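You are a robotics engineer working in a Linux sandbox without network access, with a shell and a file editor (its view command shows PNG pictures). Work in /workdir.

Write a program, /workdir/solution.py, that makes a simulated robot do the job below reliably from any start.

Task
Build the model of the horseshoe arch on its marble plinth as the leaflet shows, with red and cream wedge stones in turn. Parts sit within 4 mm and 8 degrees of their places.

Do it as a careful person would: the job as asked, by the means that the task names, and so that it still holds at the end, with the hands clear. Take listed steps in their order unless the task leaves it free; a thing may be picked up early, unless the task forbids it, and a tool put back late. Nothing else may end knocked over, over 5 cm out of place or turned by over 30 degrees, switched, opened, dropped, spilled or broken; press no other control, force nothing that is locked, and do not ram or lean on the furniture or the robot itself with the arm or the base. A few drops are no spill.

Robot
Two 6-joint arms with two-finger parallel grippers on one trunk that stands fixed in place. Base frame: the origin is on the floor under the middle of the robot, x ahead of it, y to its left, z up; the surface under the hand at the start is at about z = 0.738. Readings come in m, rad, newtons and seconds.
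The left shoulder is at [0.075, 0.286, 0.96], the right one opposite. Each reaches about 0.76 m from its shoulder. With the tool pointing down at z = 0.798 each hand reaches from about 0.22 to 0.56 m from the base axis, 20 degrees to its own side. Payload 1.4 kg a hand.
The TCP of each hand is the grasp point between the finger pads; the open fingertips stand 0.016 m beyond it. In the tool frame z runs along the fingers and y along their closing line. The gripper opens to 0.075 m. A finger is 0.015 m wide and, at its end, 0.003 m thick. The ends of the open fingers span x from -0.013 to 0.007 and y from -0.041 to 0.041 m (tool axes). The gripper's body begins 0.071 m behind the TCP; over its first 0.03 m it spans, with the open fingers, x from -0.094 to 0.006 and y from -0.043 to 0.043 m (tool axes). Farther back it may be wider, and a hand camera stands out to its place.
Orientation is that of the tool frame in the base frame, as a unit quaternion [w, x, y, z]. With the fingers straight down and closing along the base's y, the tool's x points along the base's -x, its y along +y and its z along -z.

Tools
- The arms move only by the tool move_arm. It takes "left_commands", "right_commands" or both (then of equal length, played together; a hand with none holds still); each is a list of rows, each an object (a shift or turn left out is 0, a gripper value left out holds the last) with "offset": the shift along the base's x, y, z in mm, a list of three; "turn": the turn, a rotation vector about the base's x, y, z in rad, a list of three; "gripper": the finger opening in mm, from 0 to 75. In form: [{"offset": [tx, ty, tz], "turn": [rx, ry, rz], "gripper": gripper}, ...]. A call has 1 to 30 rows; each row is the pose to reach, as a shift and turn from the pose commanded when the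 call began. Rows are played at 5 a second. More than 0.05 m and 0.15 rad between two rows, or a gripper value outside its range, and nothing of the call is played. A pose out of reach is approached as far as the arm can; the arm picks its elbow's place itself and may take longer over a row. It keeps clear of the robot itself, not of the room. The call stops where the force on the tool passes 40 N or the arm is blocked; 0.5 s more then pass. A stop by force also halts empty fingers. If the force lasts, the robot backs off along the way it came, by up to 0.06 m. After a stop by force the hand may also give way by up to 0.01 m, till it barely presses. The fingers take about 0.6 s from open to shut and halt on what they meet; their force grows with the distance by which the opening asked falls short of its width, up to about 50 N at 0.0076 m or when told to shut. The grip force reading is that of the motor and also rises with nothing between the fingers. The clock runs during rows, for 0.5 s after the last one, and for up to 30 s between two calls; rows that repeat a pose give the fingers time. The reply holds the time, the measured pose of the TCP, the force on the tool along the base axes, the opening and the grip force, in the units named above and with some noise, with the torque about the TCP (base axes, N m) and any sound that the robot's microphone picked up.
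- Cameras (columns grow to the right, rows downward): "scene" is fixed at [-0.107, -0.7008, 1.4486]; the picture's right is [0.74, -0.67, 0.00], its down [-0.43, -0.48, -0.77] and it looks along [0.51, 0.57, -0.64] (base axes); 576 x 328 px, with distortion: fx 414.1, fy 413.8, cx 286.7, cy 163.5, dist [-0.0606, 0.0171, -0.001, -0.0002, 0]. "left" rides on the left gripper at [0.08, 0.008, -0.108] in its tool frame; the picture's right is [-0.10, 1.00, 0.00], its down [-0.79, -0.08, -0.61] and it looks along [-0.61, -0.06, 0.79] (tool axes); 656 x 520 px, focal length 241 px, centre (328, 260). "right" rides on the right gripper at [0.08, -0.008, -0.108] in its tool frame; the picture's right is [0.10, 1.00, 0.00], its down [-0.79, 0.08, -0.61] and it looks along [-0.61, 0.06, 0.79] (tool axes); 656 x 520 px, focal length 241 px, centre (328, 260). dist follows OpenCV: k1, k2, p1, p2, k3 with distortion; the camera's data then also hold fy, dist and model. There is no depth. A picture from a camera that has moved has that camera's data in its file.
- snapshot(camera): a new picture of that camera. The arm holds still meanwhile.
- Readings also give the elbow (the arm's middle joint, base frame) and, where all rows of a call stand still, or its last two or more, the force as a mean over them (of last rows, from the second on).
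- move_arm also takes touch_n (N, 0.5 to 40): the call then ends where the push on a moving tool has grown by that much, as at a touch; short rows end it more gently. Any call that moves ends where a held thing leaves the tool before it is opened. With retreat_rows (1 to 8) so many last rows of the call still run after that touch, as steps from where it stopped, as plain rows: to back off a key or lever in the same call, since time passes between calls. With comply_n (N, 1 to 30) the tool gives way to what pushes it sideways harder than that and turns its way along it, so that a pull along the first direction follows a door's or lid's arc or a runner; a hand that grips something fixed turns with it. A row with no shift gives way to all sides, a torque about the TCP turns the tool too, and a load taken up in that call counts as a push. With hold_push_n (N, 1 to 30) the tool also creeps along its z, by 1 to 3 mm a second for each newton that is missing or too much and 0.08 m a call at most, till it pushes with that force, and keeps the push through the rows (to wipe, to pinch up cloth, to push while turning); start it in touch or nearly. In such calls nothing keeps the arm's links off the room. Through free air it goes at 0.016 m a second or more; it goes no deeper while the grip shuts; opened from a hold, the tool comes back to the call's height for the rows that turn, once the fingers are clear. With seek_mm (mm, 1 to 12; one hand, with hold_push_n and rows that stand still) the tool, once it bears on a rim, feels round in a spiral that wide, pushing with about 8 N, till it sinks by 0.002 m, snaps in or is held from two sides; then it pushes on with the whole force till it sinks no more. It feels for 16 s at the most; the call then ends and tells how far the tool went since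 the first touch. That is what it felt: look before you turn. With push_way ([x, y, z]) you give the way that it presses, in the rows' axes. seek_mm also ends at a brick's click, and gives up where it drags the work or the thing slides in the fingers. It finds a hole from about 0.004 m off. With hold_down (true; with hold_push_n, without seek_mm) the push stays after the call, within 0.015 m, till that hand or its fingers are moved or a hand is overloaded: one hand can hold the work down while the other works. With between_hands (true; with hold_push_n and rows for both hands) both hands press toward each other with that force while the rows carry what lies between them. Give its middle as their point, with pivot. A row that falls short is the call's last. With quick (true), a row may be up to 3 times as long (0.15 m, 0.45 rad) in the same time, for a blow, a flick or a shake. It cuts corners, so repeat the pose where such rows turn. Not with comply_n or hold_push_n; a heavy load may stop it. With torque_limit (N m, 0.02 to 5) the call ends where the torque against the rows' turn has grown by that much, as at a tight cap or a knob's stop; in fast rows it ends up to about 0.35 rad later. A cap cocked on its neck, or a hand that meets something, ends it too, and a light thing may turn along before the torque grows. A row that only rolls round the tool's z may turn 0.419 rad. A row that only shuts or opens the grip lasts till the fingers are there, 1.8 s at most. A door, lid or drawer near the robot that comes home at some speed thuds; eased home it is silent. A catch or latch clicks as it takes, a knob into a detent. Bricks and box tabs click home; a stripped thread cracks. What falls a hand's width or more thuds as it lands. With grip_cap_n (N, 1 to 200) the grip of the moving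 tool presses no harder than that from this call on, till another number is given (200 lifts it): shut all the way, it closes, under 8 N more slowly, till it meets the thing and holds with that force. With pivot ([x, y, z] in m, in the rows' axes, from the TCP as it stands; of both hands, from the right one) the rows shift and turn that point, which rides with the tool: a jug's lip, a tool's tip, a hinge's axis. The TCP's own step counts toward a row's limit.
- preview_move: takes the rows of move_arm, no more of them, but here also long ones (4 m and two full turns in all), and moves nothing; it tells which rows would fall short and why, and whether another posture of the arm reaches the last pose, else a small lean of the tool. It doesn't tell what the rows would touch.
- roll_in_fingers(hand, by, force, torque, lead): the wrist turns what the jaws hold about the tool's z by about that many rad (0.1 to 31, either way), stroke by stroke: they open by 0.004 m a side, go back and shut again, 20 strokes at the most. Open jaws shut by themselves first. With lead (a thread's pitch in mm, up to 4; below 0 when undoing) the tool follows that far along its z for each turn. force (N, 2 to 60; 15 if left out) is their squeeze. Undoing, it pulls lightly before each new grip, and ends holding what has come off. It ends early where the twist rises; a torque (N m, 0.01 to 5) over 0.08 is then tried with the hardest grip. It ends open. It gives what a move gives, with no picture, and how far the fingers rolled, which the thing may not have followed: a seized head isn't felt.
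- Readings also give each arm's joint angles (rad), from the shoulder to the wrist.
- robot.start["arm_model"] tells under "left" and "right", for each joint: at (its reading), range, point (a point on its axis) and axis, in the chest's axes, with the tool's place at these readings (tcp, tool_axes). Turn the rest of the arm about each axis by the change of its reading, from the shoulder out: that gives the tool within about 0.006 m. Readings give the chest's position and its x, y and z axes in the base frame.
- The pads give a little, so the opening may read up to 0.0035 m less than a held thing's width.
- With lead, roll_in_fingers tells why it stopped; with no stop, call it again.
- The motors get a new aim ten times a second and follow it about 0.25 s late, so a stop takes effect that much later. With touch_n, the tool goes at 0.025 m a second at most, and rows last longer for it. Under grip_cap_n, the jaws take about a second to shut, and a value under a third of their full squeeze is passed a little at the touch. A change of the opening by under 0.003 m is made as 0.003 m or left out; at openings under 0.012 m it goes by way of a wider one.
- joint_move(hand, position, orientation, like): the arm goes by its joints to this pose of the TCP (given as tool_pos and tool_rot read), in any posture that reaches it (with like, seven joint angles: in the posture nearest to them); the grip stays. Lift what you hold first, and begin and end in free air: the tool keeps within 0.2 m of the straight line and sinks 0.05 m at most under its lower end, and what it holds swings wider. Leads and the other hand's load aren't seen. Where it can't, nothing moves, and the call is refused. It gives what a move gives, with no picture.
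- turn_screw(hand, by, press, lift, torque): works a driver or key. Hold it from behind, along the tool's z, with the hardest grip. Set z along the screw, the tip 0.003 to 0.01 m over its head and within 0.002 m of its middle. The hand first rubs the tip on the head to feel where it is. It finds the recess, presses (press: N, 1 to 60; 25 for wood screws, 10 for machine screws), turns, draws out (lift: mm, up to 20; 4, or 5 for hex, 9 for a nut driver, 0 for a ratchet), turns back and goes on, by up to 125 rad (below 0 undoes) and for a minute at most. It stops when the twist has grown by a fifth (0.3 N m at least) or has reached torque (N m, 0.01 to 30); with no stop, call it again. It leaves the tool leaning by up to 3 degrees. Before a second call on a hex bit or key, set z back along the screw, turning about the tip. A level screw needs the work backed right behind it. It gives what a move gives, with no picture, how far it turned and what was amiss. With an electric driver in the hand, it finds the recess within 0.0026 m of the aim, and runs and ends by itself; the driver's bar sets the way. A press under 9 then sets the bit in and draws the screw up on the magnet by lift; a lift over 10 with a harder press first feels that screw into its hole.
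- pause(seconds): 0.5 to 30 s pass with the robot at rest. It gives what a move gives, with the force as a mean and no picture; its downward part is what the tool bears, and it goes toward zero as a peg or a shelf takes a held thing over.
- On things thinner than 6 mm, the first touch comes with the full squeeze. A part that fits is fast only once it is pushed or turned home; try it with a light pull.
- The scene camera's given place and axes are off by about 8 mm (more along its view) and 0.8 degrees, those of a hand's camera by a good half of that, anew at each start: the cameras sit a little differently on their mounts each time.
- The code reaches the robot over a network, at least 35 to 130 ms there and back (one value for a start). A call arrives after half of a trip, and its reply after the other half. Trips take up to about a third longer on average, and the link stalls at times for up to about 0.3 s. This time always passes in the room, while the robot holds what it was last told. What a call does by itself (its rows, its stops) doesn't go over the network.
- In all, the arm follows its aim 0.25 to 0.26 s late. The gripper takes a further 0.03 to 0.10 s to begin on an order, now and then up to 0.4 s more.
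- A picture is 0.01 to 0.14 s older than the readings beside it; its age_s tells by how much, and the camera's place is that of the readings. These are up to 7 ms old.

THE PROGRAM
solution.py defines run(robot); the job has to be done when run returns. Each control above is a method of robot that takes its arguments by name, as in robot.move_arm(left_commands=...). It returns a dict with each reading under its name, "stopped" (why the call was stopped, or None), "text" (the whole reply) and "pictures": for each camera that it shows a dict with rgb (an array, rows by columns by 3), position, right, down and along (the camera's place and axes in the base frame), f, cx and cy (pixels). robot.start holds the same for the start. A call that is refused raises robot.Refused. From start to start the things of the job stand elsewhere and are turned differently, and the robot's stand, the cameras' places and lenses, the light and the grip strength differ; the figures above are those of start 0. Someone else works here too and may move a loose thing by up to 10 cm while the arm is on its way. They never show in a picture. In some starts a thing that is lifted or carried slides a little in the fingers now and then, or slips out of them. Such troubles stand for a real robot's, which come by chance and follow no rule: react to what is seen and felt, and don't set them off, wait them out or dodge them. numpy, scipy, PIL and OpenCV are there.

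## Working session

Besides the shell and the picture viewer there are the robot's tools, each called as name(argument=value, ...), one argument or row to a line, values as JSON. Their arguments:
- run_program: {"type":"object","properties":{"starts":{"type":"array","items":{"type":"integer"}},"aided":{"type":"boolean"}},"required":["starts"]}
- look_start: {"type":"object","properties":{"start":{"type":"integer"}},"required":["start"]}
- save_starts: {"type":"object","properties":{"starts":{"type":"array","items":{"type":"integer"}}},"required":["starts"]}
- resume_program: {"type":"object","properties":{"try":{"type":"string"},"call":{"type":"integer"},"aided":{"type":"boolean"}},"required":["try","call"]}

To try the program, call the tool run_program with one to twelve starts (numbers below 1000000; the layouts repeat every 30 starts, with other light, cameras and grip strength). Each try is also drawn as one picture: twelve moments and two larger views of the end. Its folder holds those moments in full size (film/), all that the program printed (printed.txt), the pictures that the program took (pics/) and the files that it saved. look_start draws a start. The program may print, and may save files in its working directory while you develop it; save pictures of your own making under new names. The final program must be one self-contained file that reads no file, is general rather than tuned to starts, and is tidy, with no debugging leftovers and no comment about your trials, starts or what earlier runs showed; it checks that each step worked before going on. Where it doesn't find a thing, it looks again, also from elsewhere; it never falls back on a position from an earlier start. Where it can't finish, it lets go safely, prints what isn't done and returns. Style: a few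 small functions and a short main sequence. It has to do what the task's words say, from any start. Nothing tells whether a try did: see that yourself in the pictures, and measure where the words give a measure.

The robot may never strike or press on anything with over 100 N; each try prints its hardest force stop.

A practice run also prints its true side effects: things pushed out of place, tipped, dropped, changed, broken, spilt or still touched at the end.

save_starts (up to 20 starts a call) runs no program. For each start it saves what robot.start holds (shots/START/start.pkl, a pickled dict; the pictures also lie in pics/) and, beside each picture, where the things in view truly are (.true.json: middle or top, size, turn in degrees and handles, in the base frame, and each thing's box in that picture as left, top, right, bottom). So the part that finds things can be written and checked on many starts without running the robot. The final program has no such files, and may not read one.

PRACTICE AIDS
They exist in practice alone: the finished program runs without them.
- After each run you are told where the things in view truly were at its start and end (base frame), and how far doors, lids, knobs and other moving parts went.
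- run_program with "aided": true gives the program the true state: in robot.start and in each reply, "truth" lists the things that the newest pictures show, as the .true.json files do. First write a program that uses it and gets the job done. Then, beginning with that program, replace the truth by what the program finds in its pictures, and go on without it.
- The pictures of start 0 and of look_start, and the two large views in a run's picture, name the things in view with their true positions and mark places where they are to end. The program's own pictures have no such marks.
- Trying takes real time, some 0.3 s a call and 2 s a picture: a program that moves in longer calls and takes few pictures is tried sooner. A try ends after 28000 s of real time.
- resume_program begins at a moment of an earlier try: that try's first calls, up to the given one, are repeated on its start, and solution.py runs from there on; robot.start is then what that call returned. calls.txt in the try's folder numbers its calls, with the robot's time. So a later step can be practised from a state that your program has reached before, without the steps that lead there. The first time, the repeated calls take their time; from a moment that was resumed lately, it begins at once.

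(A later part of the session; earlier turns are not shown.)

```bash
cd /workdir/dev; cat src/40_finding.py
```

```text
# ---------------------------------------------------------------- finding things

GOOD_MATCH, FAIR_MATCH = 0.57, 0.42
FACES = {PLINTH: (PLINTH_TOP * MM * Z / 2, 0 * Y), LEAFLET: ((-0.0217, 0, 0.1353), -np.pi / 3 * Y)}
ON_TABLE, LEANING = np.array([(1, 1, 0, 0, 0, 20), (1, 1, 0.7, 20, 20, 20)])  # doubts, in mm and mrad


def rim(kind, T, gap):
    """Points just inside and just outside the large face of the plinth or the leaflet."""
    plane = pose(*FACES[kind])
    a = np.arange(28) * 2 * np.pi / 28
    square = np.c_[np.cos(a), np.sin(a), 0 * a]
    square /= np.abs(square).max(1, keepdims=True)
    half = np.abs(apply(inv(plane), kind.shape.points)).max(0)
    return [apply(T @ plane, square * (half + step)) for step in (-gap, gap)]


def has_colour(view, redness, kind, T):
    """Whether a part's colour fits a map of redness, in which covered pixels are NaN."""
    inside = apply(T, 0.6 * kind.shape.skin[::4] + 0.4 * kind.shape.middle)
    redness = sample(redness, view.project(inside[None]), outside=np.nan)
    agrees = redness > 0.46 if kind.colour == "red" else redness < 0.38
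    return agrees.sum() > 0.4 * np.isfinite(redness).sum()


class Finder:
    """Looks in one picture for things that stand on the table and are not known yet."""

    def __init__(self, view, known):
        self.view, self.blinds, self.redness = view, [], view.redness.copy()
        sizes = np.array([norm(view.slopes[0] * c + view.slopes[1] * s, axis=2)
                          for c, s in np.float32(spins(Z, 8, np.pi)[:, :2, 0])])
        sizes = (sizes - np.roll(sizes, 4, 0)).clip(min=0) ** 2
        self.edges = np.array([[cv2.dilate(size / (size + 25), np.ones((width, width))) for size in sizes]
                               for width in (3, 7)])  # for small and for large outlines
        for shape, T in view.arm.blinds() + [(thing.kind.shape, thing.pose()) for thing in known]:
            self.cover(shape, T)

    def cover(self, shape, T):
        """Takes what a known shape hides out of the search."""
        self.blinds.append((shape, inv(T)))
        covered = np.zeros(self.redness.shape, np.uint8)
        for piece in shape.pieces:
            corners = np.int32(self.view.project(apply(T, piece)).clip(-9999, 9999))
            cv2.fillConvexPoly(covered, cv2.convexHull(corners), 1)
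        covered = cv2.dilate(covered, np.ones((5, 5))) > 0
        self.redness[covered], self.edges[..., covered] = np.nan, 0.3

    def redness_at(self, points):
        return sample(self.redness, self.view.project(points), outside=np.nan)

    def refine(self, kind, T, sigma, stages):
        """Fits a pose to the edges; gives the match, the pose and the share that is in sight."""
        middle = apply(T, kind.shape.middle)
        blinds = [(shape, back) for shape, back in self.blinds if shape.hides(
            apply(back, self.view.eye), apply(back, middle[None]), kind.shape.radius)[0]]
        twists = np.eye(6)
        twists[:3, 3:] = np.cross(middle, np.eye(3)).T
        for reaches in stages:
            pixels, normals, flow, share = self.view.outline(kind.shape, T, blinds, 140)
            if len(pixels) < 20:
                return 0, T, 0
            z, _, support = self.view.fit(pixels, normals, flow @ twists * sigma * 1e-3, 0.3, np.zeros(6), reaches)
            shift, turn = (z * sigma * 1e-3).reshape(2, 3)
            T = pose(middle + shift, turn) @ pose(-middle) @ T
        return match(normals, support) / kind.clearness, T, share

    def large_thing(self, kind, poses, shifts, sigma):
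        """The best fit of the plinth or the leaflet among the shifted poses, or None."""
        guesses = []
        for T in poses:
            inner, outer = (self.redness_at(p + shifts[:, None]) for p in rim(kind, T, 16 * MM))
            contrast = np.tanh((outer - inner).clip(min=0) / 0.2) * np.clip((0.45 - inner) / 0.15, 0, 1)
            scores = np.nan_to_num(contrast, nan=0.3).mean(1)
            guesses += [(scores[i], moved(T, shifts[i])) for i in np.argsort(-scores)[:2]]
        guesses.sort(key=lambda guess: -guess[0])
        fits = [self.refine(kind, T, sigma, [(8, 6, 4), (4, 3, 2), (2, 1, 1)]) for _, T in guesses[:10]]
        fits = [fit for fit in fits if fit[0] > GOOD_MATCH and fit[2] > (0.6 if kind is PLINTH else 0.4)]
        return max(fits, key=lambda fit: fit[0])[1] if fits else None

    def blobs(self, cells):
        """Colours and places of the spots that differ from the table; cells is a 2-D grid."""
        redness = np.where(self.view.within_range(cells), self.redness_at(cells), np.float32("nan"))
        disc = cv2.getStructuringElement(cv2.MORPH_ELLIPSE, (19, 19))
        table = cv2.morphologyEx(np.nan_to_num(redness), cv2.MORPH_CLOSE, disc)
        table = cv2.morphologyEx(table, cv2.MORPH_OPEN, disc)
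        spots = {"teal": redness < -0.17,
                 "pale": (redness < table - 0.07) & (redness < 0.36) & (table > 0.15),
                 "red": (redness > table + 0.06) & (redness > 0.48)}
        for colour, spot in spots.items():
            depth = cv2.GaussianBlur(cv2.distanceTransform(np.uint8(spot), cv2.DIST_L2, 5), (0, 0), 1)
            peaks = (depth > 1.2) & (depth == cv2.dilate(depth, np.ones((7, 7))))
            for i in np.argsort(-depth[peaks])[:20]:
                yield colour, cells[peaks][i]

    def slide(self, kind, T, edges):
        """Slides a pose over the table to where most edges agree with it."""
        pixels, normals, flow, _ = self.view.outline(kind.shape, T, [], 60)
        if len(pixels) < 20:
            return 0, T
        reach = max(0.03, kind.shape.radius * 0.9)
        shifts = grid(span(reach, reach / 10), span(reach, reach / 10), [0])
        u, v = np.rint(pixels[..., None] + flow[..., :3] @ shifts.T).astype(int).transpose(1, 0, 2)
        way = np.rint(np.arctan2(normals[:, 1], normals[:, 0]) * 8 / np.pi).astype(int)[:, None] % 8
        scores = edges.take(np.ravel_multi_index((way, v, u), edges.shape, "clip")).mean(0)
        return scores.max(), moved(T, shifts[scores.argmax()])

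    def looks_like(self, kind, T):
        """Whether the colour fits, and whether a cream stone's top is bright and has no bore."""
        if kind is CREAM and kind.lies_flat(T):
            height = T[2, 3] - apply(T, kind.shape.corners)[:, 2].min()
            top = grid(span(7 * MM, MM), span(7 * MM, MM), [height]) + T[:3, 3]
            light = sample(self.view.light, self.view.project(top[None]))
            if light.min() < 0.6 * max(np.median(light), 1):
                return False
        return has_colour(self.view, self.redness, kind, T)

    def fits(self, kind, rest, place):
        """Fits of a part that lies in this way near the place, as (match, kind, pose, share in sight)."""
        ray = place - self.view.eye
        middle = place + ray * (apply(rest, kind.shape.middle)[2] - place[2]) / ray[2]
        large = int(kind.shape.radius * self.view.f / norm(ray) > 30)
        headings = spins(Z, 1 if kind.round and abs(rest[2, 2]) > 0.9 else 24)
        guesses = [self.slide(kind, T, self.edges[large]) for T in pose(middle * (1, 1, 0)) @ headings @ rest]
        for score, T in sorted(guesses, key=lambda guess: -guess[0])[:8]:
            if score > 0.36:
                score, T, share = self.refine(kind, T, 8 * ON_TABLE, [(8, 6, 4)] * large + [(3, 2, 2), (1.5, 1, 1)])
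                if self.looks_like(kind, T):
                    yield score * share ** 0.3 * (1 if rest is kind.rests[0] else 0.92), kind, T, share

    def part(self, place, lyings, may_lean):
        """The best fit of the kinds in their resting poses; a fair fit gives the place for a second round."""
        fits = [(0, None, None, 0)]
        for _ in range(2):
            fits += [fit for kind, rest in lyings for fit in self.fits(kind, rest, place)]
            fits.sort(key=lambda fit: -fit[0])
            score, kind, T, _ = fits[0]
            if score < FAIR_MATCH:
                break
            place = apply(T, kind.shape.middle)
        for _, kind, T, _ in fits[:16] if may_lean and score < 0.75 else ():
            if kind:
                score, T, share = self.refine(kind, T, 8 * LEANING, [(3, 2, 2), (2, 1.5), (1.5, 1, 1)])
                fits += [(0.82 * score * share ** 0.3, kind, T, share)] * bool(self.looks_like(kind, T))
        return max(fits, key=lambda fit: fit[0])


class World:
    """The things on the table, kept up to date by every picture."""

    def __init__(self):
        self.belief = Belief()
        self.plinth = self.leaflet = self.cells = None
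        self.parts, self.expected = [], dict(STOCK)
        self.ground, self.reserved = [], []  # where the table is known to be, and is to be kept free
        self.lost_at = []
        self.upset = False  # whether parts may lie otherwise than they were laid out

    def things(self):
        return [thing for thing in (self.plinth, self.leaflet) if thing] + self.parts

    def standing(self, but=None):
        return [thing for thing in self.things() if thing.parent in (None, self.plinth) and thing is not but]

    def loose(self, kind=None):
        return [part for part in self.parts if not part.parent and kind in (None, part.kind)]

    def missing(self):
        return [kind for kind, count in self.expected.items()
                if sum(part.kind is kind and part.confirmed() for part in self.parts) < count]

    def inside(self, points):
        """How far the points lie within the piece of table over which the things were laid out."""
        sides = ConvexHull(self.ground).equations
        return -(points[:, :2] @ sides[:, :2].T + sides[:, 2]).max(1)

    def model_shows(self):
        """Whether the last picture, on the whole, bore out the plinth and what is built on it."""
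        return sum(thing.share * (thing.match - FAIR_MATCH) for thing in self.things()
                   if self.plinth in (thing, thing.parent) and thing.match is not None) >= 0

    def forget(self, part):
        if part.confirmed():
            self.lost_at.append(np.r_[part.middle()[:2], TABLE + 0.025])
        self.parts.remove(part)
        self.belief.release(part.slot)

    def lose(self, parts, why):
        for part in parts:
            if part in self.parts:
                self.forget(part)
        self.upset = True
        raise Setback(f"the {parts[0].kind.name} {why}")

    def hidden(self, point, eye):
        before = point + 0.025 * unit(eye - point)
        return any(thing.kind.shape.hides(apply(back, eye), apply(back, [before]), 0)[0]
                   for thing in self.standing() if norm(thing.middle() - point) > 0.07
                   for back in [inv(thing.pose())])

    def outlines(self, view, things, root):
        """For each thing in sight: pixels, normals, flow for the whitened errors, and weights."""
        view.refresh()
        shapes = [(thing, thing.kind.shape, inv(thing.pose())) for thing in self.things()]
        hand = [(shape, inv(T)) for shape, T in view.arm.blinds()]
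        camera, outlines = view.arm.camera.motion(), {}
        for thing in things:
            blinds = hand + [(shape, back) for other, shape, back in shapes if other is not thing]
            large = thing.kind.shape.radius > 0.06
            pixels, normals, flow, thing.share = view.outline(
                thing.kind.shape, thing.pose(), [] if thing.kind is OPEN_HAND else blinds, 220 if large else 90)
            if len(pixels) >= 15:
                weights = np.full(len(pixels), 0.08 if thing.kind is LEAFLET else 0.25)
                outlines[thing] = pixels, normals, flow @ ((thing.motion() - camera) @ root), weights
        return outlines

    def align(self, view, things):
        """Fits the things to the picture together, and learns from those that match."""
        before, root = self.belief.mean.copy(), self.belief.root()
        z = information = None
        for thing in things:
            thing.match = None
        for reaches in ((3, 2, 1.5, 1), (1, 1)):
            outlines = self.outlines(view, things, root)
            if outlines and z is None:
                z = view.search(*map(np.concatenate, zip(*outlines.values())))
                self.belief.mean = before + root @ z
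                outlines = self.outlines(view, things, root) if z.any() else outlines
            if not outlines:
                self.belief.mean = before
                return view.refresh()
            pixels, normals, flow, weights = map(np.concatenate, zip(*outlines.values()))
            z, information, support = view.fit(pixels - flow @ z, normals, flow, weights, z, reaches)
            self.belief.mean = before + root @ z
            for thing, (_, normals, _, _) in outlines.items():
                thing.match = match(normals, support[:len(normals)]) / thing.kind.clearness
                support = support[len(normals):]
            things = [thing for thing in outlines if thing.match > FAIR_MATCH]
            if view.arm.rough() and np.average([thing.match for thing in outlines],
                                               weights=[len(o[0]) for o in outlines.values()]) < 0.52:
                things = []
        self.belief.cov = root @ np.linalg.solve(information, root.T)
        view.refresh()
        for thing in things:
            if thing.match > GOOD_MATCH and thing.share > 0.5:
                thing.seen_from.append(view.eye)

    def realign(self, view, thing, *doubts):
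        """Fits a thing where it is believed to be or, if enough of it shows to fit clearly better, with a doubt."""
        before, fits = (self.belief.mean, self.belief.cov), []
        shares = (0.5 if thing.parent is view.arm else 0.25, 0.45, 1)
        for doubt, handicap, share in zip((0, *doubts), (0, 0.15, 0.25), shares):
            self.belief.mean, self.belief.cov = (array.copy() for array in before)
            self.belief.loosen(thing.slot, doubt)
            self.align(view, [thing])
            fits.append((max(thing.match or 0, FAIR_MATCH) - handicap, thing.match, self.belief.mean, self.belief.cov))
            if fits[-1][0] > 0.8 or thing.share < share:
                break
        _, thing.match, self.belief.mean, self.belief.cov = max(fits, key=lambda fit: fit[0])
        view.refresh()

    def find_plinth(self, view):
        """Finds the plinth at first, or again after it was moved; its x points to the robot's right."""
        centre, reach = (self.plinth.middle(), (0.13, 0.13)) if self.plinth else ((0.52, 0), (0.22, 0.62))
        poses = pose((*centre[:2], TABLE), -np.pi * Z) @ spins(Z, 30, np.pi)
        shifts = grid(span(reach[0], 0.012), span(reach[1], 0.012), [0])
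        rough = view.arm.rough()
        sigma = 20 * ON_TABLE + rough * np.array([0, 0, 15, 50, 50, 0])
        others = [thing for thing in self.things() if self.plinth not in (thing, thing.parent)]
        T = Finder(view, [] if rough else others).large_thing(PLINTH, poses, shifts, sigma)
        if T is None or self.plinth and rough:
            return
        if self.plinth and T[:3, 0] @ self.plinth.pose()[:3, 0] < 0:
            T = T @ PLINTH.likes[1]
        ray = T[:3, 3] - view.eye
        level = pose(view.eye + ray * (TABLE - view.eye[2]) / ray[2], np.arctan2(T[1, 0], T[0, 0]) * Z)
        if self.plinth:
            self.plinth.attach(None, level, 3 * ON_TABLE)
        else:
            self.plinth = Thing(self.belief, PLINTH, level, (40, 40, 0, 0, 0, 100))
            ahead, across = span(0.4, 0.004), span(0.76, 0.004)
            self.cells = level[:3, 3] + grid(ahead, across, [0.014]).reshape(len(ahead), -1, 3)
        self.align(view, [self.plinth])

    def find_leaflet(self, view):
        poses = pose(self.plinth.pose()[:3, 3] + 0.27 * X, np.outer(span(0.42, 0.06), Z))
        shifts = grid(span(0.16, 0.012), span(0.36, 0.012), [0])
        T = Finder(view, self.things()).large_thing(
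            LEAFLET, poses, shifts, np.array([20, 20, 1, 4, 4, 100]))
        if T is not None:
            level = pose((*T[:2, 3], TABLE), np.arctan2(T[1, 0], T[0, 0]) * Z)
            self.leaflet = self.leaflet or Thing(self.belief, LEAFLET, level, 0)
            self.leaflet.attach(None, level, (5, 5, 0.5, 2, 2, 20))
            self.align(view, [self.leaflet])

    def find_parts(self, view, doubted):
        """Tells anew what the doubted parts are, and adds the parts that were not known."""
        finder = Finder(view, [thing for thing in self.things() if thing not in doubted])
        blobs = list(finder.blobs(self.cells))
        for part in doubted:
            if all(norm((place - part.middle())[:2]) > part.kind.shape.radius for _, place in blobs) \
                    or not part.confirmed():
                if part.match < FAIR_MATCH:
                    self.forget(part)
        for colour, place in blobs:
            self.identify(finder, place, [(kind, rest) for kind in STOCK if kind.colour == colour
                                          for rest in (kind.rests if self.upset else kind.rests[:1])])

    def find_strays(self, view):
        """Looks for lost parts where the table is not their background: on the plinth and at the leaflet's foot."""
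        finder = Finder(view, self.parts)
        for thing, x, y, floor in ((self.plinth, span(0.1, 0.05), (-0.022, 0.022), PLINTH_TOP * MM),
                                   (self.leaflet, [-0.115], span(0.2, 0.05), 0)):
            places = apply(thing.pose(), grid(x, y, [floor + 0.014]))
            for place in places[view.within_range(places, 0.8)]:
                self.identify(finder, place, [(kind, moved(rest, floor * Z))
                                              for kind in self.missing() for rest in kind.rests])

    def find_in_groove(self, view, seat):
        """Looks for a lost stone that has tumbled into the panel's groove at its seat."""
        finder, home = Finder(view, self.parts), self.plinth.pose() @ seat.local
        fits = [finder.refine(seat.kind, home @ pose((x, 0, z), turn * Y), 4 * LEANING, [(4, 3, 2), (2, 1, 1)])
                for x, z, turn in grid(span(7 * MM, 7 * MM), span(7 * MM, 7 * MM), np.arange(0.4, 6, 0.3))]
        score, T, share = max(fits, key=lambda fit: fit[0])
        if score > 0.65 and share > 0.5 and finder.looks_like(seat.kind, T):
            ray = T[:3, 3] - view.eye
            T = moved(T, ray * ((home - T)[:3, 3] @ home[:3, 1]) / (ray @ home[:3, 1]))
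            self.align(view, [self.enter(seat.kind, T, score)])

    def identify(self, finder, place, lyings):
        """Adds the part that lies at the place in one of these ways, if there is one."""
        if np.isfinite(finder.redness_at(place[None, None])) and len(self.belief.free) > 1:
            score, kind, T, share = finder.part(place, lyings, self.upset)
            if score > GOOD_MATCH and share > 0.7:
                part = self.enter(kind, T, score)
                part.judged_from = norm(place - finder.view.eye)
                self.align(finder.view, [part])
                finder.cover(part.kind.shape, part.pose())

    def enter(self, kind, T, score):
        """Notes a part that was found, unless what was thought to be there fits as well."""
        there = [old for old in self.loose() if norm((old.middle() - apply(T, kind.shape.middle))[:2]) < 0.022]
        for old in there:
            if (old.match or 0) > score - 0.03:
                return old
            if old.kind is kind and kind.lies_flat(T) and kind.lies_flat(old.pose()) and kind.near(old.pose(), T, 1, 0.15):
                old.attach(None, moved(old.pose(), (T - old.pose())[:3, 3]), 3 * ON_TABLE)
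                return old
        part = Thing(self.belief, kind, T, 6 * (ON_TABLE if kind.lies_flat(T) else LEANING))
        for old in there:
            part.seen_from += old.seen_from
            self.forget(old)
        self.parts.append(part)
        return part

    def observe(self, arm, picture):
        """Brings everything that stands on the table up to date with a new picture."""
        arm.note_picture(picture)
        view = View(picture, arm)
        if arm.width > OPEN - 0.5 * MM and len(arm.outline.seen_from) < 6:
            self.align(view, [arm.outline])
        for thing in self.standing():
            self.belief.loosen(thing.slot, 0.06 * thing.seat.doubts[0] if thing.seat else (0.05, 0.05, 0, 0, 0, 0.4))
        self.align(view, self.standing())
        near = self.plinth and view.within_range(self.plinth.pose()[:3, 3]) and not stretch(arm.q)
        if near and self.plinth.amiss() and not arm.rough():
            self.realign(view, self.plinth, 5 * ON_TABLE)
        if not self.plinth or near and self.plinth.share > 0.25 and (self.plinth.match or 0) < 0.5:
            self.find_plinth(view)
        if not self.plinth or arm.rough():
            return view
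        if not self.leaflet or self.leaflet.amiss():
            self.find_leaflet(view)
        doubted = [part for part in self.loose()
                   if part.match is not None and part.share > 0.8 and view.within_range(part.middle(), 0.85)
                   and (part.match < FAIR_MATCH or norm(part.middle() - view.eye) < 0.65 * part.judged_from)]
        if self.upset and self.leaflet and self.missing():
            self.find_strays(view)
            doubted = [part for part in doubted if part in self.parts]
        if doubted or self.missing():
            self.find_parts(view, doubted)
        return view
```

```bash
cd /workdir/dev; cat src/60_acting.py
```

```text
# ---------------------------------------------------------------- moving an arm

GRIP_FORCE = 25
DITHER = np.array([10, 12, -13, 11, 10, 10]) * 1e-3  # joint swings that just overcome the friction
SLIDES = (3, 0.3, 7, 4, 6, 4), (8, 0.5, 8, 40, 200, 40)  # how a part may sink, or also turn, between the pads


class Arm(ArmModel):
    """Moves an arm to true poses."""

    def __init__(self, robot, world, hand):
        super().__init__(world.belief, hand, robot.start)
        self.robot, self.world, self.other = robot, world, None
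        self.command, self.goal = tool_pose(robot.start, hand), self.pose()
        self.stopped_at = None  # the joint angles at a stop, after which the command is in doubt
        self.load, self.parked = None, False
        self.borne = []  # the weights that the commands make up for
        self.failures = []  # tool poses at which a step did not work
        self.rest = self.socket @ pose(turn=self.side * Z) @ pose((0.25, 0, 0.07), -0.2 * Y) @ POINTING_DOWN

    def send(self, poses, opening=None, **options):
        """Commands poses as they are read; gives the pose reached and why the robot stopped."""
        grip = {} if opening is None else {"gripper": float(min(opening / MM, 75))}
        self.anchor()
        rows = [{"offset": (shift / MM).tolist(), "turn": turn.tolist(), **grip}
                for shift, turn in zip(*step_to(self.command, poses))]
        try:
            reply = self.robot.move_arm(**{self.hand + "_commands": rows}, **options)
        except self.robot.Refused as refusal:
            return self.command, f"a move was refused: {refusal}"
        self.command, self.parked = poses[-1], False
        return tool_pose(reply, self.hand), self.note(reply)

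    def note(self, reply):
        """Takes in the readings after a move; gives why it was cut short, if it was."""
        self.read(tool_pose(reply, self.hand))
        self.width = reply[self.hand + "_width"]
        stop = reply["stopped"] or "a pose was out of reach" * ("out of reach" in reply["text"])
        for arm in (self, self.other) if stop else ():
            arm.command, arm.stopped_at = tool_pose(reply, arm.hand), list(reply[arm.hand + "_joint angles"])
        return stop

    def anchor(self):
        """After a stop, names the pose from which the robot is to count its rows."""
        if self.stopped_at:
            turn = np.roll(Rotation.from_matrix(self.command[:3, :3]).as_quat(), 1)
            with suppress(self.robot.Refused):
                reply = self.robot.joint_move(hand=self.hand, position=self.command[:3, 3].tolist(),
                                              orientation=turn.tolist(), like=self.stopped_at)
                self.stopped_at = None
                self.note(reply)

    def play(self, poses, opening=None, **options):
        """Like send, for any number of poses; raises a Setback if the arm is held up or loses its load."""
        for first in range(0, len(poses), 30):
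            reached, stop = self.send(poses[first:first + 30], opening, **options)
            shift, turn = step_to(self.command, reached)
            if norm(shift) > 0.05:
                share = np.linspace(0.1, 1, 10)[:, None]
                stop = self.send(moved(self.command, share * shift, share * turn))[1] or "the arm fell short"
            if self.load and (self.width < 12 * MM or "left the tool" in stop):
                part, self.load, self.borne, self.goal = self.load, None, [], self.pose()
                self.open(part.kind.widths[0] + GAPE)
                self.world.lose([part], "slipped out of the fingers")
            if stop:
                self.goal = self.pose()
                raise Setback(stop)

    def posture(self, T):
        """The joint angles to command for true tool poses that lie close together."""
        q = self.joints_for(T)
        middle = q.reshape(-1, 6).mean(0)
        return q - sag(self.side, middle) - joint_torques(self.side, middle, self.borne) / STIFFNESS

    def follow(self, postures, goal, opening=None):
        self.goal = goal
        limited = postures.clip(LOWEST * (1, 1, 0, 1, 1, 1), HIGHEST)
        self.play(self.socket @ link_poses(self.side, limited)[:, -1], opening)

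    def glide(self, T, step=0.008, dither=0.45, settle=0.0):
        """Moves straight to T.  Dither on the way and fading dither at the end unstick the joints."""
        shift, turn = step_to(self.goal, T)
        count = int(max(norm(shift) / step, norm(turn) / 0.06)) + 1
        fading = np.linspace(settle, 0, int(12 * settle) + 1)
        share = np.r_[np.arange(1, count + 1) / count, np.ones(len(fading))][:, None]
        swing = np.r_[np.full(count, dither), fading] * (-1) ** np.arange(len(share))
        self.follow(self.posture(moved(self.goal, share * shift, share * turn)) + np.outer(swing, DITHER), T)

    def feel_to(self, T, step):
        """Glides to T in short legs; stops and gives False where something holds the tool back."""
        start, (shift, turn) = self.goal, step_to(self.goal, T)
        legs = int(norm(shift) / 0.016) + 1
        for leg in range(1, legs + 1):
            self.glide(moved(start, shift * leg / legs, turn * leg / legs), step, settle=0.5 * (leg == legs))
            if norm(step_to(self.goal, self.pose())[0]) > 0.011:
                return False
        return True

    def draw(self, shift):
        """Moves by a level shift against a drag, then slackens; gives how far the tool has come."""
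        start, goal = self.pose(), self.goal
        for _ in range(4):
            rest = shift - step_to(start, self.pose())[0] * (1, 1, 0)
            if rest @ unit(shift) > 3 * MM:
                self.glide(moved(self.goal, rest), 0.003)
        shift = step_to(start, self.pose())[0] * (1, 1, 0)
        self.glide(moved(goal, shift), 0.003)
        return shift

    def travel(self, T, room, opening=None):
        """Moves to T round whatever is in the way, and slowly where it comes near."""
        balls = finger_balls(self.width, opening or self.width)[::3]
        if self.load:
            points = self.load.kind.shape.skin
            points = apply(self.load.relative(), points[::len(points) // 60])
            balls = np.r_[balls, np.c_[points, np.zeros(len(points))]]
        way = route(self, room, solve_joints(self.side, inv(self.socket) @ self.command), self.posture(T), balls)
        if way is None:
            raise Setback("there is no free way for the arm")
        fine = np.concatenate([np.linspace(a, b, 50) for a, b in zip(way, way[1:])])
        links = self.links(fine)
        strides = room.clearance(links[1:], balls, 0.05).clip(min=0.006) * 0.8
        shifts, turns = (norm(step, axis=1) for step in step_to(links[:-1, -1], links[1:, -1]))
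        rows = np.r_[0, np.max([shifts / strides, turns / 0.13, np.abs(np.diff(fine, axis=0)).max(1) / 0.17], 0).cumsum()]
        count = int(rows[-1]) + 3
        speed = np.minimum(np.arange(1, count + 1), np.arange(count, 0, -1)).clip(max=3)
        times = speed.cumsum() / speed.sum() * rows[-1]
        self.follow(np.transpose([np.interp(times, rows, joint) for joint in fine.T]), T, opening)

    def open(self, opening):
        if abs(self.width - min(opening, OPEN)) > 3 * MM:
            self.play(np.array([self.command]), opening)

    def shut(self):
        self.play(np.array([self.command] * 3), 0, grip_cap_n=GRIP_FORCE)

    def release(self):
        """Gives the load's weight over to what it rests on, and opens."""
        self.borne = []
        self.glide(self.goal, dither=0)
        self.load = None
        self.send(np.array([self.command]), self.width + GAPE)


# ---------------------------------------------------------------- looking, taking and leaving

class Hands:
    """What both arms can do, with the help of their cameras."""

    def __init__(self, robot):
        self.robot, self.world, self.steps = robot, World(), building_steps()
        self.arms = [Arm(robot, self.world, hand) for hand in SIDES]
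        self.arms[0].other, self.arms[1].other = self.arms[::-1]
        self.seats = [seat for step in self.steps for seat in step]
        self.looks = []
        self.unchecked = False  # whether a hand has been at the arch since it was last inspected

    def travel(self, arm, T, opening=None):
        if T is not arm.rest:
            self.park(arm.other)
        arm.travel(T, Room(surface(self.world.standing()), arm_surface(arm.other)), opening)

    def park(self, arm):
        if not arm.parked:
            self.travel(arm, arm.rest)
            arm.parked = True

    def look(self, arm):
        view = self.world.observe(arm, self.robot.snapshot(camera=arm.hand)["pictures"][arm.hand])
        if arm.load:
            self.world.belief.loosen(arm.load.slot, (0.15, 0.03, 0.15, 1, 1 if arm.load.kind.round else 4, 1))
            self.world.realign(view, arm.load, *SLIDES)
        return view

    def look_at(self, point, arms=None, ideal=None):
        used = [eye for target, eye in self.looks if norm(target - point) < 0.08]
        arm, T = viewpoint(self.world, arms or self.arms, point, used, ideal)
        self.looks.append((point, (T @ arm.mount)[:3, 3] if arm else point))
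        if arm:
            self.travel(arm, T)
            return self.look(arm)

    def look_for_plinth(self):
        for _ in range(4):
            if self.look_at(self.world.plinth.pose()[:3, 3]) and self.world.plinth.shows():
                break

    def part_in(self, seat):
        return next((part for part in self.world.parts if part.seat is seat), None)

    def arch(self):
        """The seated parts that can still be knocked out of place."""
        seats = self.seats[8:] if self.part_in(self.seats[8]) else self.steps[3]
        return [part for part in map(self.part_in, seats) if part]

    def guides(self, seat):
        """The parts that a part has to be fitted into on its way to the seat."""
        return list(map(self.part_in, {TYMPANUM: self.steps[3], RED: self.steps[4], CREAM: self.steps[4]}.get(seat.kind, [])))

    def target_of(self, seat, shift=0 * Z):
        """A seat's pose in the plinth's frame: the panel enters where the springers are, the stones follow the panel."""
        guides = [part.relative() for part in self.guides(seat)]
        if seat.kind is TYMPANUM and shift[2] > 0.01:
            right, left = (apply(T, -0.02 * X)[1] for T in guides)
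            return moved(seat.local, (right + left) / 2 * Y, (right - left) / 0.104 * Z)
        return guides[0] @ inv(self.seats[8].local) @ seat.local if seat.kind in STONES else seat.local

    def measure(self, view, part, seat):
        """Takes a part to be on the seat, and fits it from there; gives whether it shows."""
        home = self.target_of(seat)
        part.attach(self.world.plinth, home, seat.doubts[0], home)
        part.seat = seat
        if view:
            self.world.realign(view, part, *seat.doubts[1:])
        return bool(view) and part.shows() and (part.kind is not RED or has_colour(view, view.redness, RED, part.pose()))

    def inspect(self, parts, arms=None):
        """Measures seated parts from the front.  It takes two views to call one out of place, three to call it lost."""
        doubted, astray, absent = list(parts), [part for part in parts if part.astray], []
        for attempt in range(4):
            view = doubted and self.look_at(np.mean([part.middle() for part in doubted], 0), None if attempt else arms,
                                            apply(self.world.plinth.pose(), (0, -0.25, 0.27)))
            if view and not attempt and not self.world.model_shows():
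                self.look_for_plinth()
                continue
            for part in doubted[:] if view else ():
                if not self.measure(view, part, part.seat):
                    absent += [part] * (part.share > 0.3)
                elif part.in_place() or part in astray:
                    doubted.remove(part)
                    part.astray = not part.in_place()
                else:
                    astray.append(part)
        self.unchecked = False
        gone = [part for part in doubted if absent.count(part) > 2 and not any(
            other.seat.rests_on(part.seat) for other in parts if other not in doubted)]
        if gone:
            self.world.lose(gone, "is not on its seat")

    def steer(self, arm, target, tolerance):
        """Brings the tool to target(), which every picture tells better."""
        for grace in (0, 1, 2, 2):
            if leeway(arm.joints_for(target())) < -0.03:
                break
            arm.glide(target(), 0.006, settle=1)
            self.look(arm)
            shift, turn = step_to(arm.pose(), target())
            if np.hypot(norm(shift * (1, 1, 0.6)), 0.04 * norm(turn)) < tolerance + grace * MM:
                return
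        raise Setback("the hand does not get to its place")

    def pick(self, station, choice):
        arm, grasp, width = station.hold(choice)
        part, planned = station.owner, station.owner.pose()
        square, opening = inv(planned) @ station.pose, OPEN if station.wide else width + GAPE

        def target(shift=0 * Z):
            if part not in self.world.parts or not part.kind.near(planned, part.pose(), 0.006, 0.12):
                raise Setback(f"the {part.kind.name} is not where it was")
            upright = part.kind.round and abs(planned[2, 2]) > 0.9
            return moved((moved(planned, (part.pose() - planned)[:3, 3]) if upright else part.pose()) @ square @ grasp, shift)

        self.travel(arm, target(station.shifts[0]), opening)
        view = self.look(arm)
        if part.seat:
            self.unchecked, part.astray = True, part.astray and not part.amiss()
            if part.amiss():
                raise Setback(f"the {part.kind.name} does not show where it was")
        elif part in self.world.parts and not part.shows():
            self.world.realign(view, part, 10 * ON_TABLE)
            if part.amiss():
                self.world.lose([part], "does not show where it was")
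        way_out = [target(shift) for shift in station.shifts[-2::-1]]
        try:
            arm.glide(way_out[-1], settle=0.6)
            self.steer(arm, target, (1.1 if part.kind is FOOT else 1.8) * MM)
            held = inv(arm.pose()) @ target() @ inv(grasp)
            arm.shut()
            if not -5 * MM < arm.width - width < (25 if station.wide else 4) * MM:
                arm.open(opening)
                self.world.lose([part], "was not between the fingers")
            shift, turn = step_to(inv(grasp), held)
            doubt = (3, 1, 3, 150, 50, 150) if station.wide else (0.7, 0.3, 0.7, 12, 7 if part.kind.round else 20, 12)
            plumb = pose(PINCH, np.arctan2(arm.goal[2, 0], arm.goal[2, 2]) * Y)
            part.attach(arm, moved(inv(grasp), shift * (1, 0, 1), turn * Y), doubt, plumb)
            arm.load, part.seat, part.astray, part.picks = part, None, False, part.picks + 1
            arm.borne = [(6, apply(part.relative(), part.kind.shape.middle), part.kind.weight)]
< truncated lines 288-351 >
...ide(target(entered - depth * way))
                break
        raise Setback(f"the {station.kind.name} did not go in")

    def advance_to(self, arm, target, shift, way, slack):
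        """Moves in against the way, gently; gives whether the part got to the shift."""
        stride = 5 * MM if arm.load.kind is TYMPANUM else 1.5 * MM  # a lingering panel would turn the springers
        for beyond in (0, 1 * MM, 2 * MM):
            T = target(shift - beyond * way)
            free = arm.feel_to(T, max(stride, norm(step_to(arm.goal, T)[0]) / 30))
            self.look(arm)
            short = step_to(target(shift) @ pose(PINCH), arm.pose() @ pose(PINCH))[0]
            if short @ way < slack and norm(short) < slack + 3 * MM:
                return True
            if not free or short @ way > 5 * MM and beyond:
                break
        return False

    def carry(self, parts, seats):
        """Does the next pick or place that brings one of the parts to a seat, or else aside."""
        stations, choices = plan_transfer(self.world, self.arms, parts, seats)
        if stations:
            part = stations[0].owner
            held = part.parent in self.arms
            if part.picks > 3:  # the plans for this part go round in circles
                stations[1].blame(choices[0])
            try:
                (self.place if held else self.pick)(stations[held], choices[0])
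            except Setback:
                stations[held].blame(choices[0])
                raise
        return bool(stations)

    def set_aside(self, part, depth=3):
        """Moves a part to a free spot, and before it whatever keeps the hand from it."""
        if part.parent in self.arms or self.carry([part], []):
            return self.carry([part], [])
        return depth and not part.seat and self.make_room(part, depth - 1)

    def make_room(self, part, depth=3):
        others = blockers(self.world, self.arms, part)
        arm = min(self.arms, key=lambda arm: norm(arm.socket[:3, 3] - part.middle()))
        lane = part.middle() + np.outer(np.linspace(0, 0.25, 50), unit(arm.socket[:3, 3] - part.middle()))
        self.world.reserved += [lane + 0.03 * Y, lane - 0.03 * Y] * bool(others)
        return any(self.set_aside(other, depth) for other in others)

    def shove(self, part):
        """Shoves a part that cannot be taken where it lies over the table."""
        station, shift = plan_shove(self.world, self.arms, part)
        if station:
            choice = station.costs.min(2).argmin()
            arm, grasp, _ = station.hold(choice)
            station.blame(choice)  # should it be needed again, another way is tried
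            beside = moved(station.pose @ grasp, -part.middle())
            self.travel(arm, moved(beside, part.middle() + HOVER * Z), 1 * MM)
            self.look(arm)
            try:
                self.steer(arm, lambda: moved(beside, part.middle()), 2 * MM)
                arm.glide(moved(arm.goal, shift), 0.004)
                arm.glide(moved(arm.goal, -0.008 * unit(shift)))
            finally:
                arm.glide(moved(arm.goal, HOVER * Z))
            part.attach(None, moved(part.pose(), shift), 0)
            self.world.lose([part], "had to be shoved")

    def free(self, part):
        """Does what it can for a part for which there is no way to its seat."""
        if self.make_room(part):
            return True
        if not part.seat and np.isinf(cost_to_take(self.arms, part, surface(self.world.standing(part)))):
            return self.shove(part)
        return part.picks < 8 and self.set_aside(part)

    def push_home(self, part):
        """Pushes a low stone that stands out back against the panel, with shut fingers."""
        part.pushes += 1
        home = self.world.plinth.pose() @ self.target_of(part.seat)
        out = home[:3, 2] * (1, 1, 0)
        others = Room(surface(self.world.standing(part)))
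        station = Station(OUTER_FACE, home, self.arms, others, (0.025 * out, 0 * out)).check()
        if np.isinf(station.costs.min()):
            return False
        choice = station.costs.min(2).argmin()
        arm, grasp, _ = station.hold(choice)
        station.blame(choice)  # should it be needed again, another way is tried

        def target(gap):
            return moved(self.world.plinth.pose() @ self.target_of(part.seat) @ grasp, gap * out)

        self.travel(arm, moved(target(0.03), 0.01 * Z), 1 * MM)
        self.look(arm)
        self.steer(arm, lambda: target(0.015), 1.5 * MM)
        self.unchecked, part.astray = True, False
        try:
            arm.glide(target(-2 * MM * part.pushes), 1 * MM, settle=0.5)
        finally:
            arm.glide(target(0.03))
        self.inspect(self.arch(), [arm])
        return True

    def pull_rod(self, x, shift):
        """Takes the rod at x low down and draws it by the shift, and the plinth with it."""
        world = self.world

        def rod():
            return world.plinth.pose() @ pose(x * X)

        station = Station(ROD, rod(), self.arms, Room(surface(world.standing())), (0.1 * Z, 0 * Z)).check()
        station.costs += Station(ROD, moved(rod(), shift), self.arms, Room(surface(world.loose() + [world.leaflet])),
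                                 (0.1 * Z, 0 * Z)).check().costs
        if np.isinf(station.costs.min()):
            return False
        arm, grasp, width = station.hold(station.costs.min(2).argmin())
        self.travel(arm, moved(rod() @ grasp, (ROD_TOP * MM + 0.03 - grasp[2, 3]) * Z), width + GAPE)
        above = arm.goal
        self.look(arm)
        try:
            self.steer(arm, lambda: rod() @ grasp, 1.5 * MM)
            arm.shut()
            shift = arm.draw(shift)
        finally:
            arm.open(width + GAPE)
            arm.glide(moved(arm.goal, (above - arm.goal)[2, 3] * Z))
        axis = unit(rod()[:3, 3] + shift - apply(world.plinth.pose(), -x * X)) * np.sign(x)
        world.plinth.attach(None, pose(rod()[:3, 3] + shift - x * axis, np.arctan2(axis[1], axis[0]) * Z), 4 * ON_TABLE)
        self.look(arm)
        return True


# ---------------------------------------------------------------- the job

SIGHTS = [(x, y, 0.025) for x, y in ((-0.13, -0.38), (-0.13, 0.38), (0.15, -0.4), (0.15, 0.4), (-0.19, 0), (0.12, 0),
                                     (0, -0.62), (0, 0.62))] + [(0, 0, 0.2)]  # as shifts from the plinth


class Builder(Hands):
    def __init__(self, robot):
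        super().__init__(robot)
        self.stand = None  # the plinth's pose when its reach was last checked
        self.next_stand = None

    def survey(self):
        """Finds the plinth and the leaflet, and learns both arms' errors from them."""
        world = self.world
        for arm in self.arms:
            arm.open(OPEN)
        for y in (0.01, -0.01, -0.35, 0.35, -0.15, 0.15, -0.55, 0.55) * 2:
            if not world.plinth:
                self.look_at(np.array([0.5, y, TABLE]), [self.arms[y < 0]])
        if not world.plinth:
            raise Setback("the plinth was not found")
        for arm in sorted(self.arms, key=lambda arm: arm.parked):
            for i, (x, y) in enumerate([(0, 0), (0, 0), (0, 0), (0.2, 0), (0.2, -0.15), (0.2, 0.15)] * 2):
                if i < 3 or arm.rough() or not world.leaflet:
                    self.look_at(world.plinth.middle() + (x, y, 0), [arm])
        if not world.leaflet:
            raise Setback("the leaflet, which the arms have to avoid, was not found")

    def find_seated(self, view):
        """Notes lost parts that have come to lie on an open seat, rightly or not."""
        world = self.world
        for seat in self.open_seats() if world.upset else ():
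            there = [part for part in world.loose(seat.kind)
                     if seat.kind.near(part.pose(), world.plinth.pose() @ seat.local, 0.01, 0.3)]
            if not self.part_in(seat) and (there or seat.kind in world.missing()):
                part = there[0] if there else Thing(world.belief, seat.kind, seat.local, 0)
                if self.measure(view, part, seat) and part.share > 0.5 or there:
                    world.parts += [part] * (not there)
                    self.inspect([part])
                else:
                    world.belief.release(part.slot)
                    if seat.kind in STONES and part.share > 0.5:
                        world.find_in_groove(view, seat)

    def search(self):
        """Looks round until every part is accounted for, or the table and the model have been seen twice."""
        world, tried = self.world, []
        sights = list(world.plinth.pose()[:3, 3] + SIGHTS) * 2
        while world.missing() and sights:
            unsure = [part for part in world.loose() if not part.confirmed()
                      and part.kind in world.missing() and tried.count(part) < 2]
            if unsure:
                hand = min(self.arms, key=lambda arm: arm.parked).pose()[:3, 3]
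                tried.append(min(unsure, key=lambda part: norm(part.middle() - hand)))
            self.find_seated(self.look_at(tried[-1].middle() if unsure else (world.lost_at or sights).pop(0)))
            world.upset |= len(sights) <= len(SIGHTS)
            self.unchecked = True  # a falling part may have hit the arch
        for part in world.loose():
            if not part.confirmed():
                world.forget(part)
        world.lost_at.clear()
        world.expected = {kind: min(count, sum(part.kind is kind for part in world.parts))
                          for kind, count in STOCK.items()}
        world.ground = world.ground or [*apply(world.plinth.pose(), PLINTH.shape.pieces[0])[:, :2],
                                        *(part.middle()[:2] for part in world.parts)]

    def draw_plinth_near(self):
        """If a seat is out of reach, shifts the plinth, by less than 5 cm and 30 degrees."""
        world = self.world
        if self.next_stand is None:
            self.next_stand = plan_stand(world, self.arms, free_grasps(self.steps))
        if self.next_stand is not None:
            world.reserved = [sweep(world.plinth.pose(), self.next_stand)]
            for part in in_the_way(world, world.reserved[0]):
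                self.set_aside(part)
            for _ in range(6):
                shifts = {x: apply(self.next_stand - world.plinth.pose(), x * X) for x in (ROD_X * MM, -ROD_X * MM)}
                x = max(shifts, key=lambda x: norm(shifts[x]))
                if norm(shifts[x]) < 0.007 or not self.pull_rod(x, shifts[x] * min(1, 0.035 / norm(shifts[x]))):
                    break
        world.reserved, self.next_stand = [], None

    def fetch_shut_in(self):
        """Brings out the parts that the growing model would keep the hands from."""
        world = self.world
        for part in world.loose():
            last = max(i for i, seat in enumerate(self.seats) if seat.kind is part.kind)
            model = [apply(world.plinth.pose() @ seat.local, seat.kind.shape.skin) for seat in self.seats[:last]]
            bare = surface([world.plinth, world.leaflet])
            if part in world.parts and (cost_to_take(self.arms, part, np.concatenate([bare, *model]))
                                        > cost_to_take(self.arms, part, bare) + 2):
                self.set_aside(part)

    def prepare(self):
        """Makes sure that all parts are known and, each time the plinth stands anew, within reach."""
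        world = self.world
        if not world.leaflet:
            self.survey()
        self.search()
        if self.stand is None or not PLINTH.near(self.stand, world.plinth.pose(), 0.01, 0.1):
            self.draw_plinth_near()
            self.fetch_shut_in()
            self.stand = world.plinth.pose()

    def sits(self, seat):
        part = self.part_in(seat)
        return bool(part) and not part.astray

    def open_seats(self):
        """The seats that the first unfinished step still has to fill."""
        return next(filter(None, ([seat for seat in step if not self.sits(seat)] for step in self.steps)), [])

    def mend(self, seats):
        """Pushes back a low stone, or takes off what was built on top of a seat that needs work."""
        if any(part and part.stands_out() and self.push_home(part) for part in map(self.part_in, seats)):
            return True
        step = next(i for i, step in enumerate(self.steps) if seats[0] in step)
        above = [part for later in self.steps[step + 1:] for part in map(self.part_in, later) if part]
        return bool(above) and self.set_aside(above[-1])

    def supply(self, kind):
        """The loose parts of a kind; one that has fallen onto the plinth goes first."""
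        parts = self.world.loose(kind)
        if not parts:
            self.world.expected, self.world.upset = dict(STOCK), True
            raise Setback(f"a {kind.name} was not found")
        return [part for part in parts if apply(part.pose(), kind.shape.corners)[:, 2].min() > TABLE + 0.01] or parts

    def advance(self):
        """Does one more move toward the finished model; gives False when none is left to do."""
        self.looks.clear()
        held = [arm.load for arm in self.arms if arm.load]
        if not held:
            self.prepare()
            if self.unchecked:
                self.inspect(self.arch())
            for arm in sorted(self.arms, key=lambda arm: arm.parked):
                if not self.open_seats():
                    self.inspect(self.arch(), [arm])
        seats = self.open_seats()
        if not held and (not seats or self.mend(seats)):
            return bool(seats)
        parts = held or [part for part in map(self.part_in, seats) if part][:1] or self.supply(seats[0].kind)
        seats = [seat for seat in seats if self.part_in(seat) in (None, *parts) and seat.kind is parts[0].kind]
        if seats and not (held and held[0].amiss()) and self.carry(parts, seats):
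            return True
        return self.set_aside(held[0]) if held else any(self.free(part) for part in parts)

    def let_go(self):
        """Puts down what a hand still holds; gives False when there is no more to do."""
        return any(self.set_aside(arm.load) for arm in self.arms if arm.load)


def persist(move, patience):
    """Repeats a move until it has no more to do, or the same thing has gone wrong too often."""
    setbacks = []
    for _ in range(200):
        try:
            if not move():
                return
        except Setback as setback:
            print("Setback:", setback)
            setbacks.append(str(setback))
            if setbacks.count(str(setback)) > patience or len(setbacks) > 5 * patience:
                return


def run(robot):
    builder = Builder(robot)
    persist(builder.advance, 8)
    persist(builder.let_go, 2)
    left = [seat.kind.name for seat in builder.seats if not builder.sits(seat)]
    print("Not in place: " + ", ".join(left) if left else "The arch is built.")
```

```bash
cd /workdir/dev; cat t6.py; cat t8.py; sed -n 1,400p src/30_belief.py | grep -n "class View" -A60
```

```text
"""replay a search: t6.py RUN state firstpic lastpic"""
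from st import *
run,n,a,z=sys.argv[1],*map(int,sys.argv[2:5])
b=state(run,n); w=b.world; P=pictures(run); w.expected=dict(STOCK); w.upset=True; b.inspect=lambda *a:print('   seated')
old=list(w.parts); print([k.name for k in w.missing()])
for i in range(a,z+1):
    t=time.time(); v=see(b,P,i); b.find_seated(v)
    print(i,round(time.time()-t),*[f"{p.kind.name[:3]}{(apply(inv(w.plinth.pose()),p.middle())*1e3).round()} t{np.degrees(np.arccos(p.pose()[2,2])):.0f} m{p.match or 0:.2f}/{p.share:.1f} {'C'*p.confirmed()}" for p in w.parts if p not in old])
    if not w.missing() and 'all' not in sys.argv: break
cv2.imwrite('/workdir/tmp/m.png',hooks.overlay(G,w,v,cv2.imread(P[i][2])[...,::-1]))
"""colour of red stones against the table round them, from the logged runs"""
from st import *
from sol import *
rows=[]
for d in sorted(glob.glob('/workdir/runs/039_*')+glob.glob('/workdir/runs/02[134]_*')):
    run=d.split('/')[-1]; P=pictures(run); C=calls(run); out=[]
    for n in checkpoints(run)[1:40:2]:
        i=[k for k in C if C[k]==n]
        if not i: continue
        try: b=state(run,n)
        except Exception: continue
        h,p,f,wd=P[i[0]]; rgb=cv2.imread(f)[...,::-1]; arm=b.arms[h=='right']
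        v=View(dict(p,rgb=rgb),arm); F=Finder(v,[t for t in b.world.things() if t.kind is not RED]); L=cv2.GaussianBlur(np.log(np.float32(rgb)+10),(0,0),.8)
        for s in b.world.loose(RED):
            if s.share>.9 and v.within_range(s.middle()):
                ins=apply(s.pose(),.6*RED.shape.skin[::4]); a=np.arange(40)*.157
                ring=s.middle()+.038*np.c_[np.cos(a),np.sin(a),0*a]
                if np.isfinite(F.redness_at(ring[None])).mean()<.7: continue
                g=lambda pts:np.array([np.median(sample(np.ascontiguousarray(L[...,0]-L[...,c]),v.project(pts[None]))) for c in (1,2)])
                out.append(np.r_[g(ins),g(ring)])
    if out:
        o=np.array(out); D=o[:,:2]-o[:,2:]; rows.append((np.percentile(D[:,0],10),run[4:],len(o),np.median(o,0).round(2),np.percentile(D,10,0).round(2),D.min(0).round(2)))
np.set_printoptions(precision=2)
rows.sort()
for r in rows[:10]+rows[12::8]: print(*r[1:])
print('min blue',sorted((float(r[4][1]),r[1]) for r in rows)[:4])
182:class View:
183-    """A picture of a hand camera, prepared for finding edges and colours in it."""
184-
185-    def __init__(self, picture, arm):
186-        self.arm, self.f = arm, picture["f"]
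187-        self.centre = np.array([picture["cx"], picture["cy"]]) - 0.5
188-        rgb = cv2.GaussianBlur(np.float32(picture["rgb"]), (0, 0), 0.6)
189-        image = cv2.transform(rgb, CHANNELS)
190-        usual = np.median(image[:len(image) // 2, :, 0])
191-        gain, self.light = np.clip(130 / usual, 1, 2), image[..., 0] / usual
192-        self.slopes = [cv2.Sobel(image, -1, *way, scale=gain / 8) for way in ((1, 0), (0, 1))]
193-        self.redness = cv2.GaussianBlur(np.log((rgb[..., 0] + 10) / (rgb[..., 1] + 10)), (0, 0), 0.8)
194-        self.refresh()
195-
196-    def refresh(self):
197-        self.camera = self.arm.camera.pose()
198-        self.eye = self.camera[:3, 3]
199-
200-    def project(self, points):
201-        local = (points - self.eye) @ self.camera[:3, :3]
202-        return local[..., :2] / local[..., 2:].clip(min=1e-3) * self.f + self.centre
203-
204-    def shows(self, points):
205-        return (np.abs(self.project(points) - self.centre) < self.centre - 5).all(-1)
206-
207-    def within_range(self, points, share=1):
208-        """Whether points of the table are near and steep enough to tell parts apart there."""
209-        return norm(points - self.eye, axis=-1) < share * min(0.62, 2 * (self.eye[2] - TABLE))
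210-
211-    def flow(self, points):
212-        """How the pixels of the points move for each of the six parts of a world twist."""
213-        local = (points - self.eye) @ self.camera[:3, :3]
214-        right_down, along = self.camera[:3, :2].T, self.camera[:3, 2]
215-        shift = (right_down - (local[:, :2] / local[:, 2:])[..., None] * along) * self.f / local[:, 2:, None]
216-        return np.concatenate([shift, np.cross(points[:, None], shift)], 2)
217-
218-    def outline(self, shape, T, blinds, most):
219-        """Pixels, normals and flow of the edge points in sight, and the share that is in sight."""
220-        facing = shape.edges_seen(apply(inv(T), self.eye))
221-        seen = facing[self.shows(apply(T, shape.points[facing]))]
222-        for blind, back in blinds:
223-            margin = 0.3 * MM if blind in FINGERS.values() else -0.8 * MM  # parts that touch share their edges
224-            seen = seen[~blind.hides(apply(back, self.eye), apply(back @ T, shape.points[seen]), margin)]
225-        share = len(seen) / max(len(facing), 1)
226-        seen = seen[np.linspace(0, len(seen) - 1, min(len(seen), most)).astype(int)]
227-        points = apply(T, shape.points[seen])
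228-        flow = self.flow(points)
229-        along = unit(np.einsum("ijk,ik->ij", flow[..., :3], shape.tangents[seen] @ T[:3, :3].T))
230-        return self.project(points), along[:, ::-1] * (-1, 1), flow, share
231-
232-    def slope_across(self, pixels, normals, method=cv2.INTER_CUBIC):
233-        return sum(sample(self.slopes[i], pixels, method) * normals[:, None, i, None] for i in (0, 1))
234-
235-    def nearest_edges(self, pixels, normals, reach):
236-        """For each point, the distance along its normal to the likeliest edge, and its clearness."""
237-        steps = span(2.5 * reach + 1, 0.5)
238-        slope = self.slope_across(pixels[:, None] + normals[:, None] * steps[:, None], normals)
239-        size = norm(slope, axis=2)
240-        before, peak, after = size[:, :-2], size[:, 1:-1], size[:, 2:]
241-        offset = steps[1:-1] + 0.25 * (after - before) / np.maximum(2 * peak - before - after, 1e-6)
242-        offset += 0.16 * np.sign(slope[:, 1:-1, 0])  # blur pushes an edge toward its dark side
```

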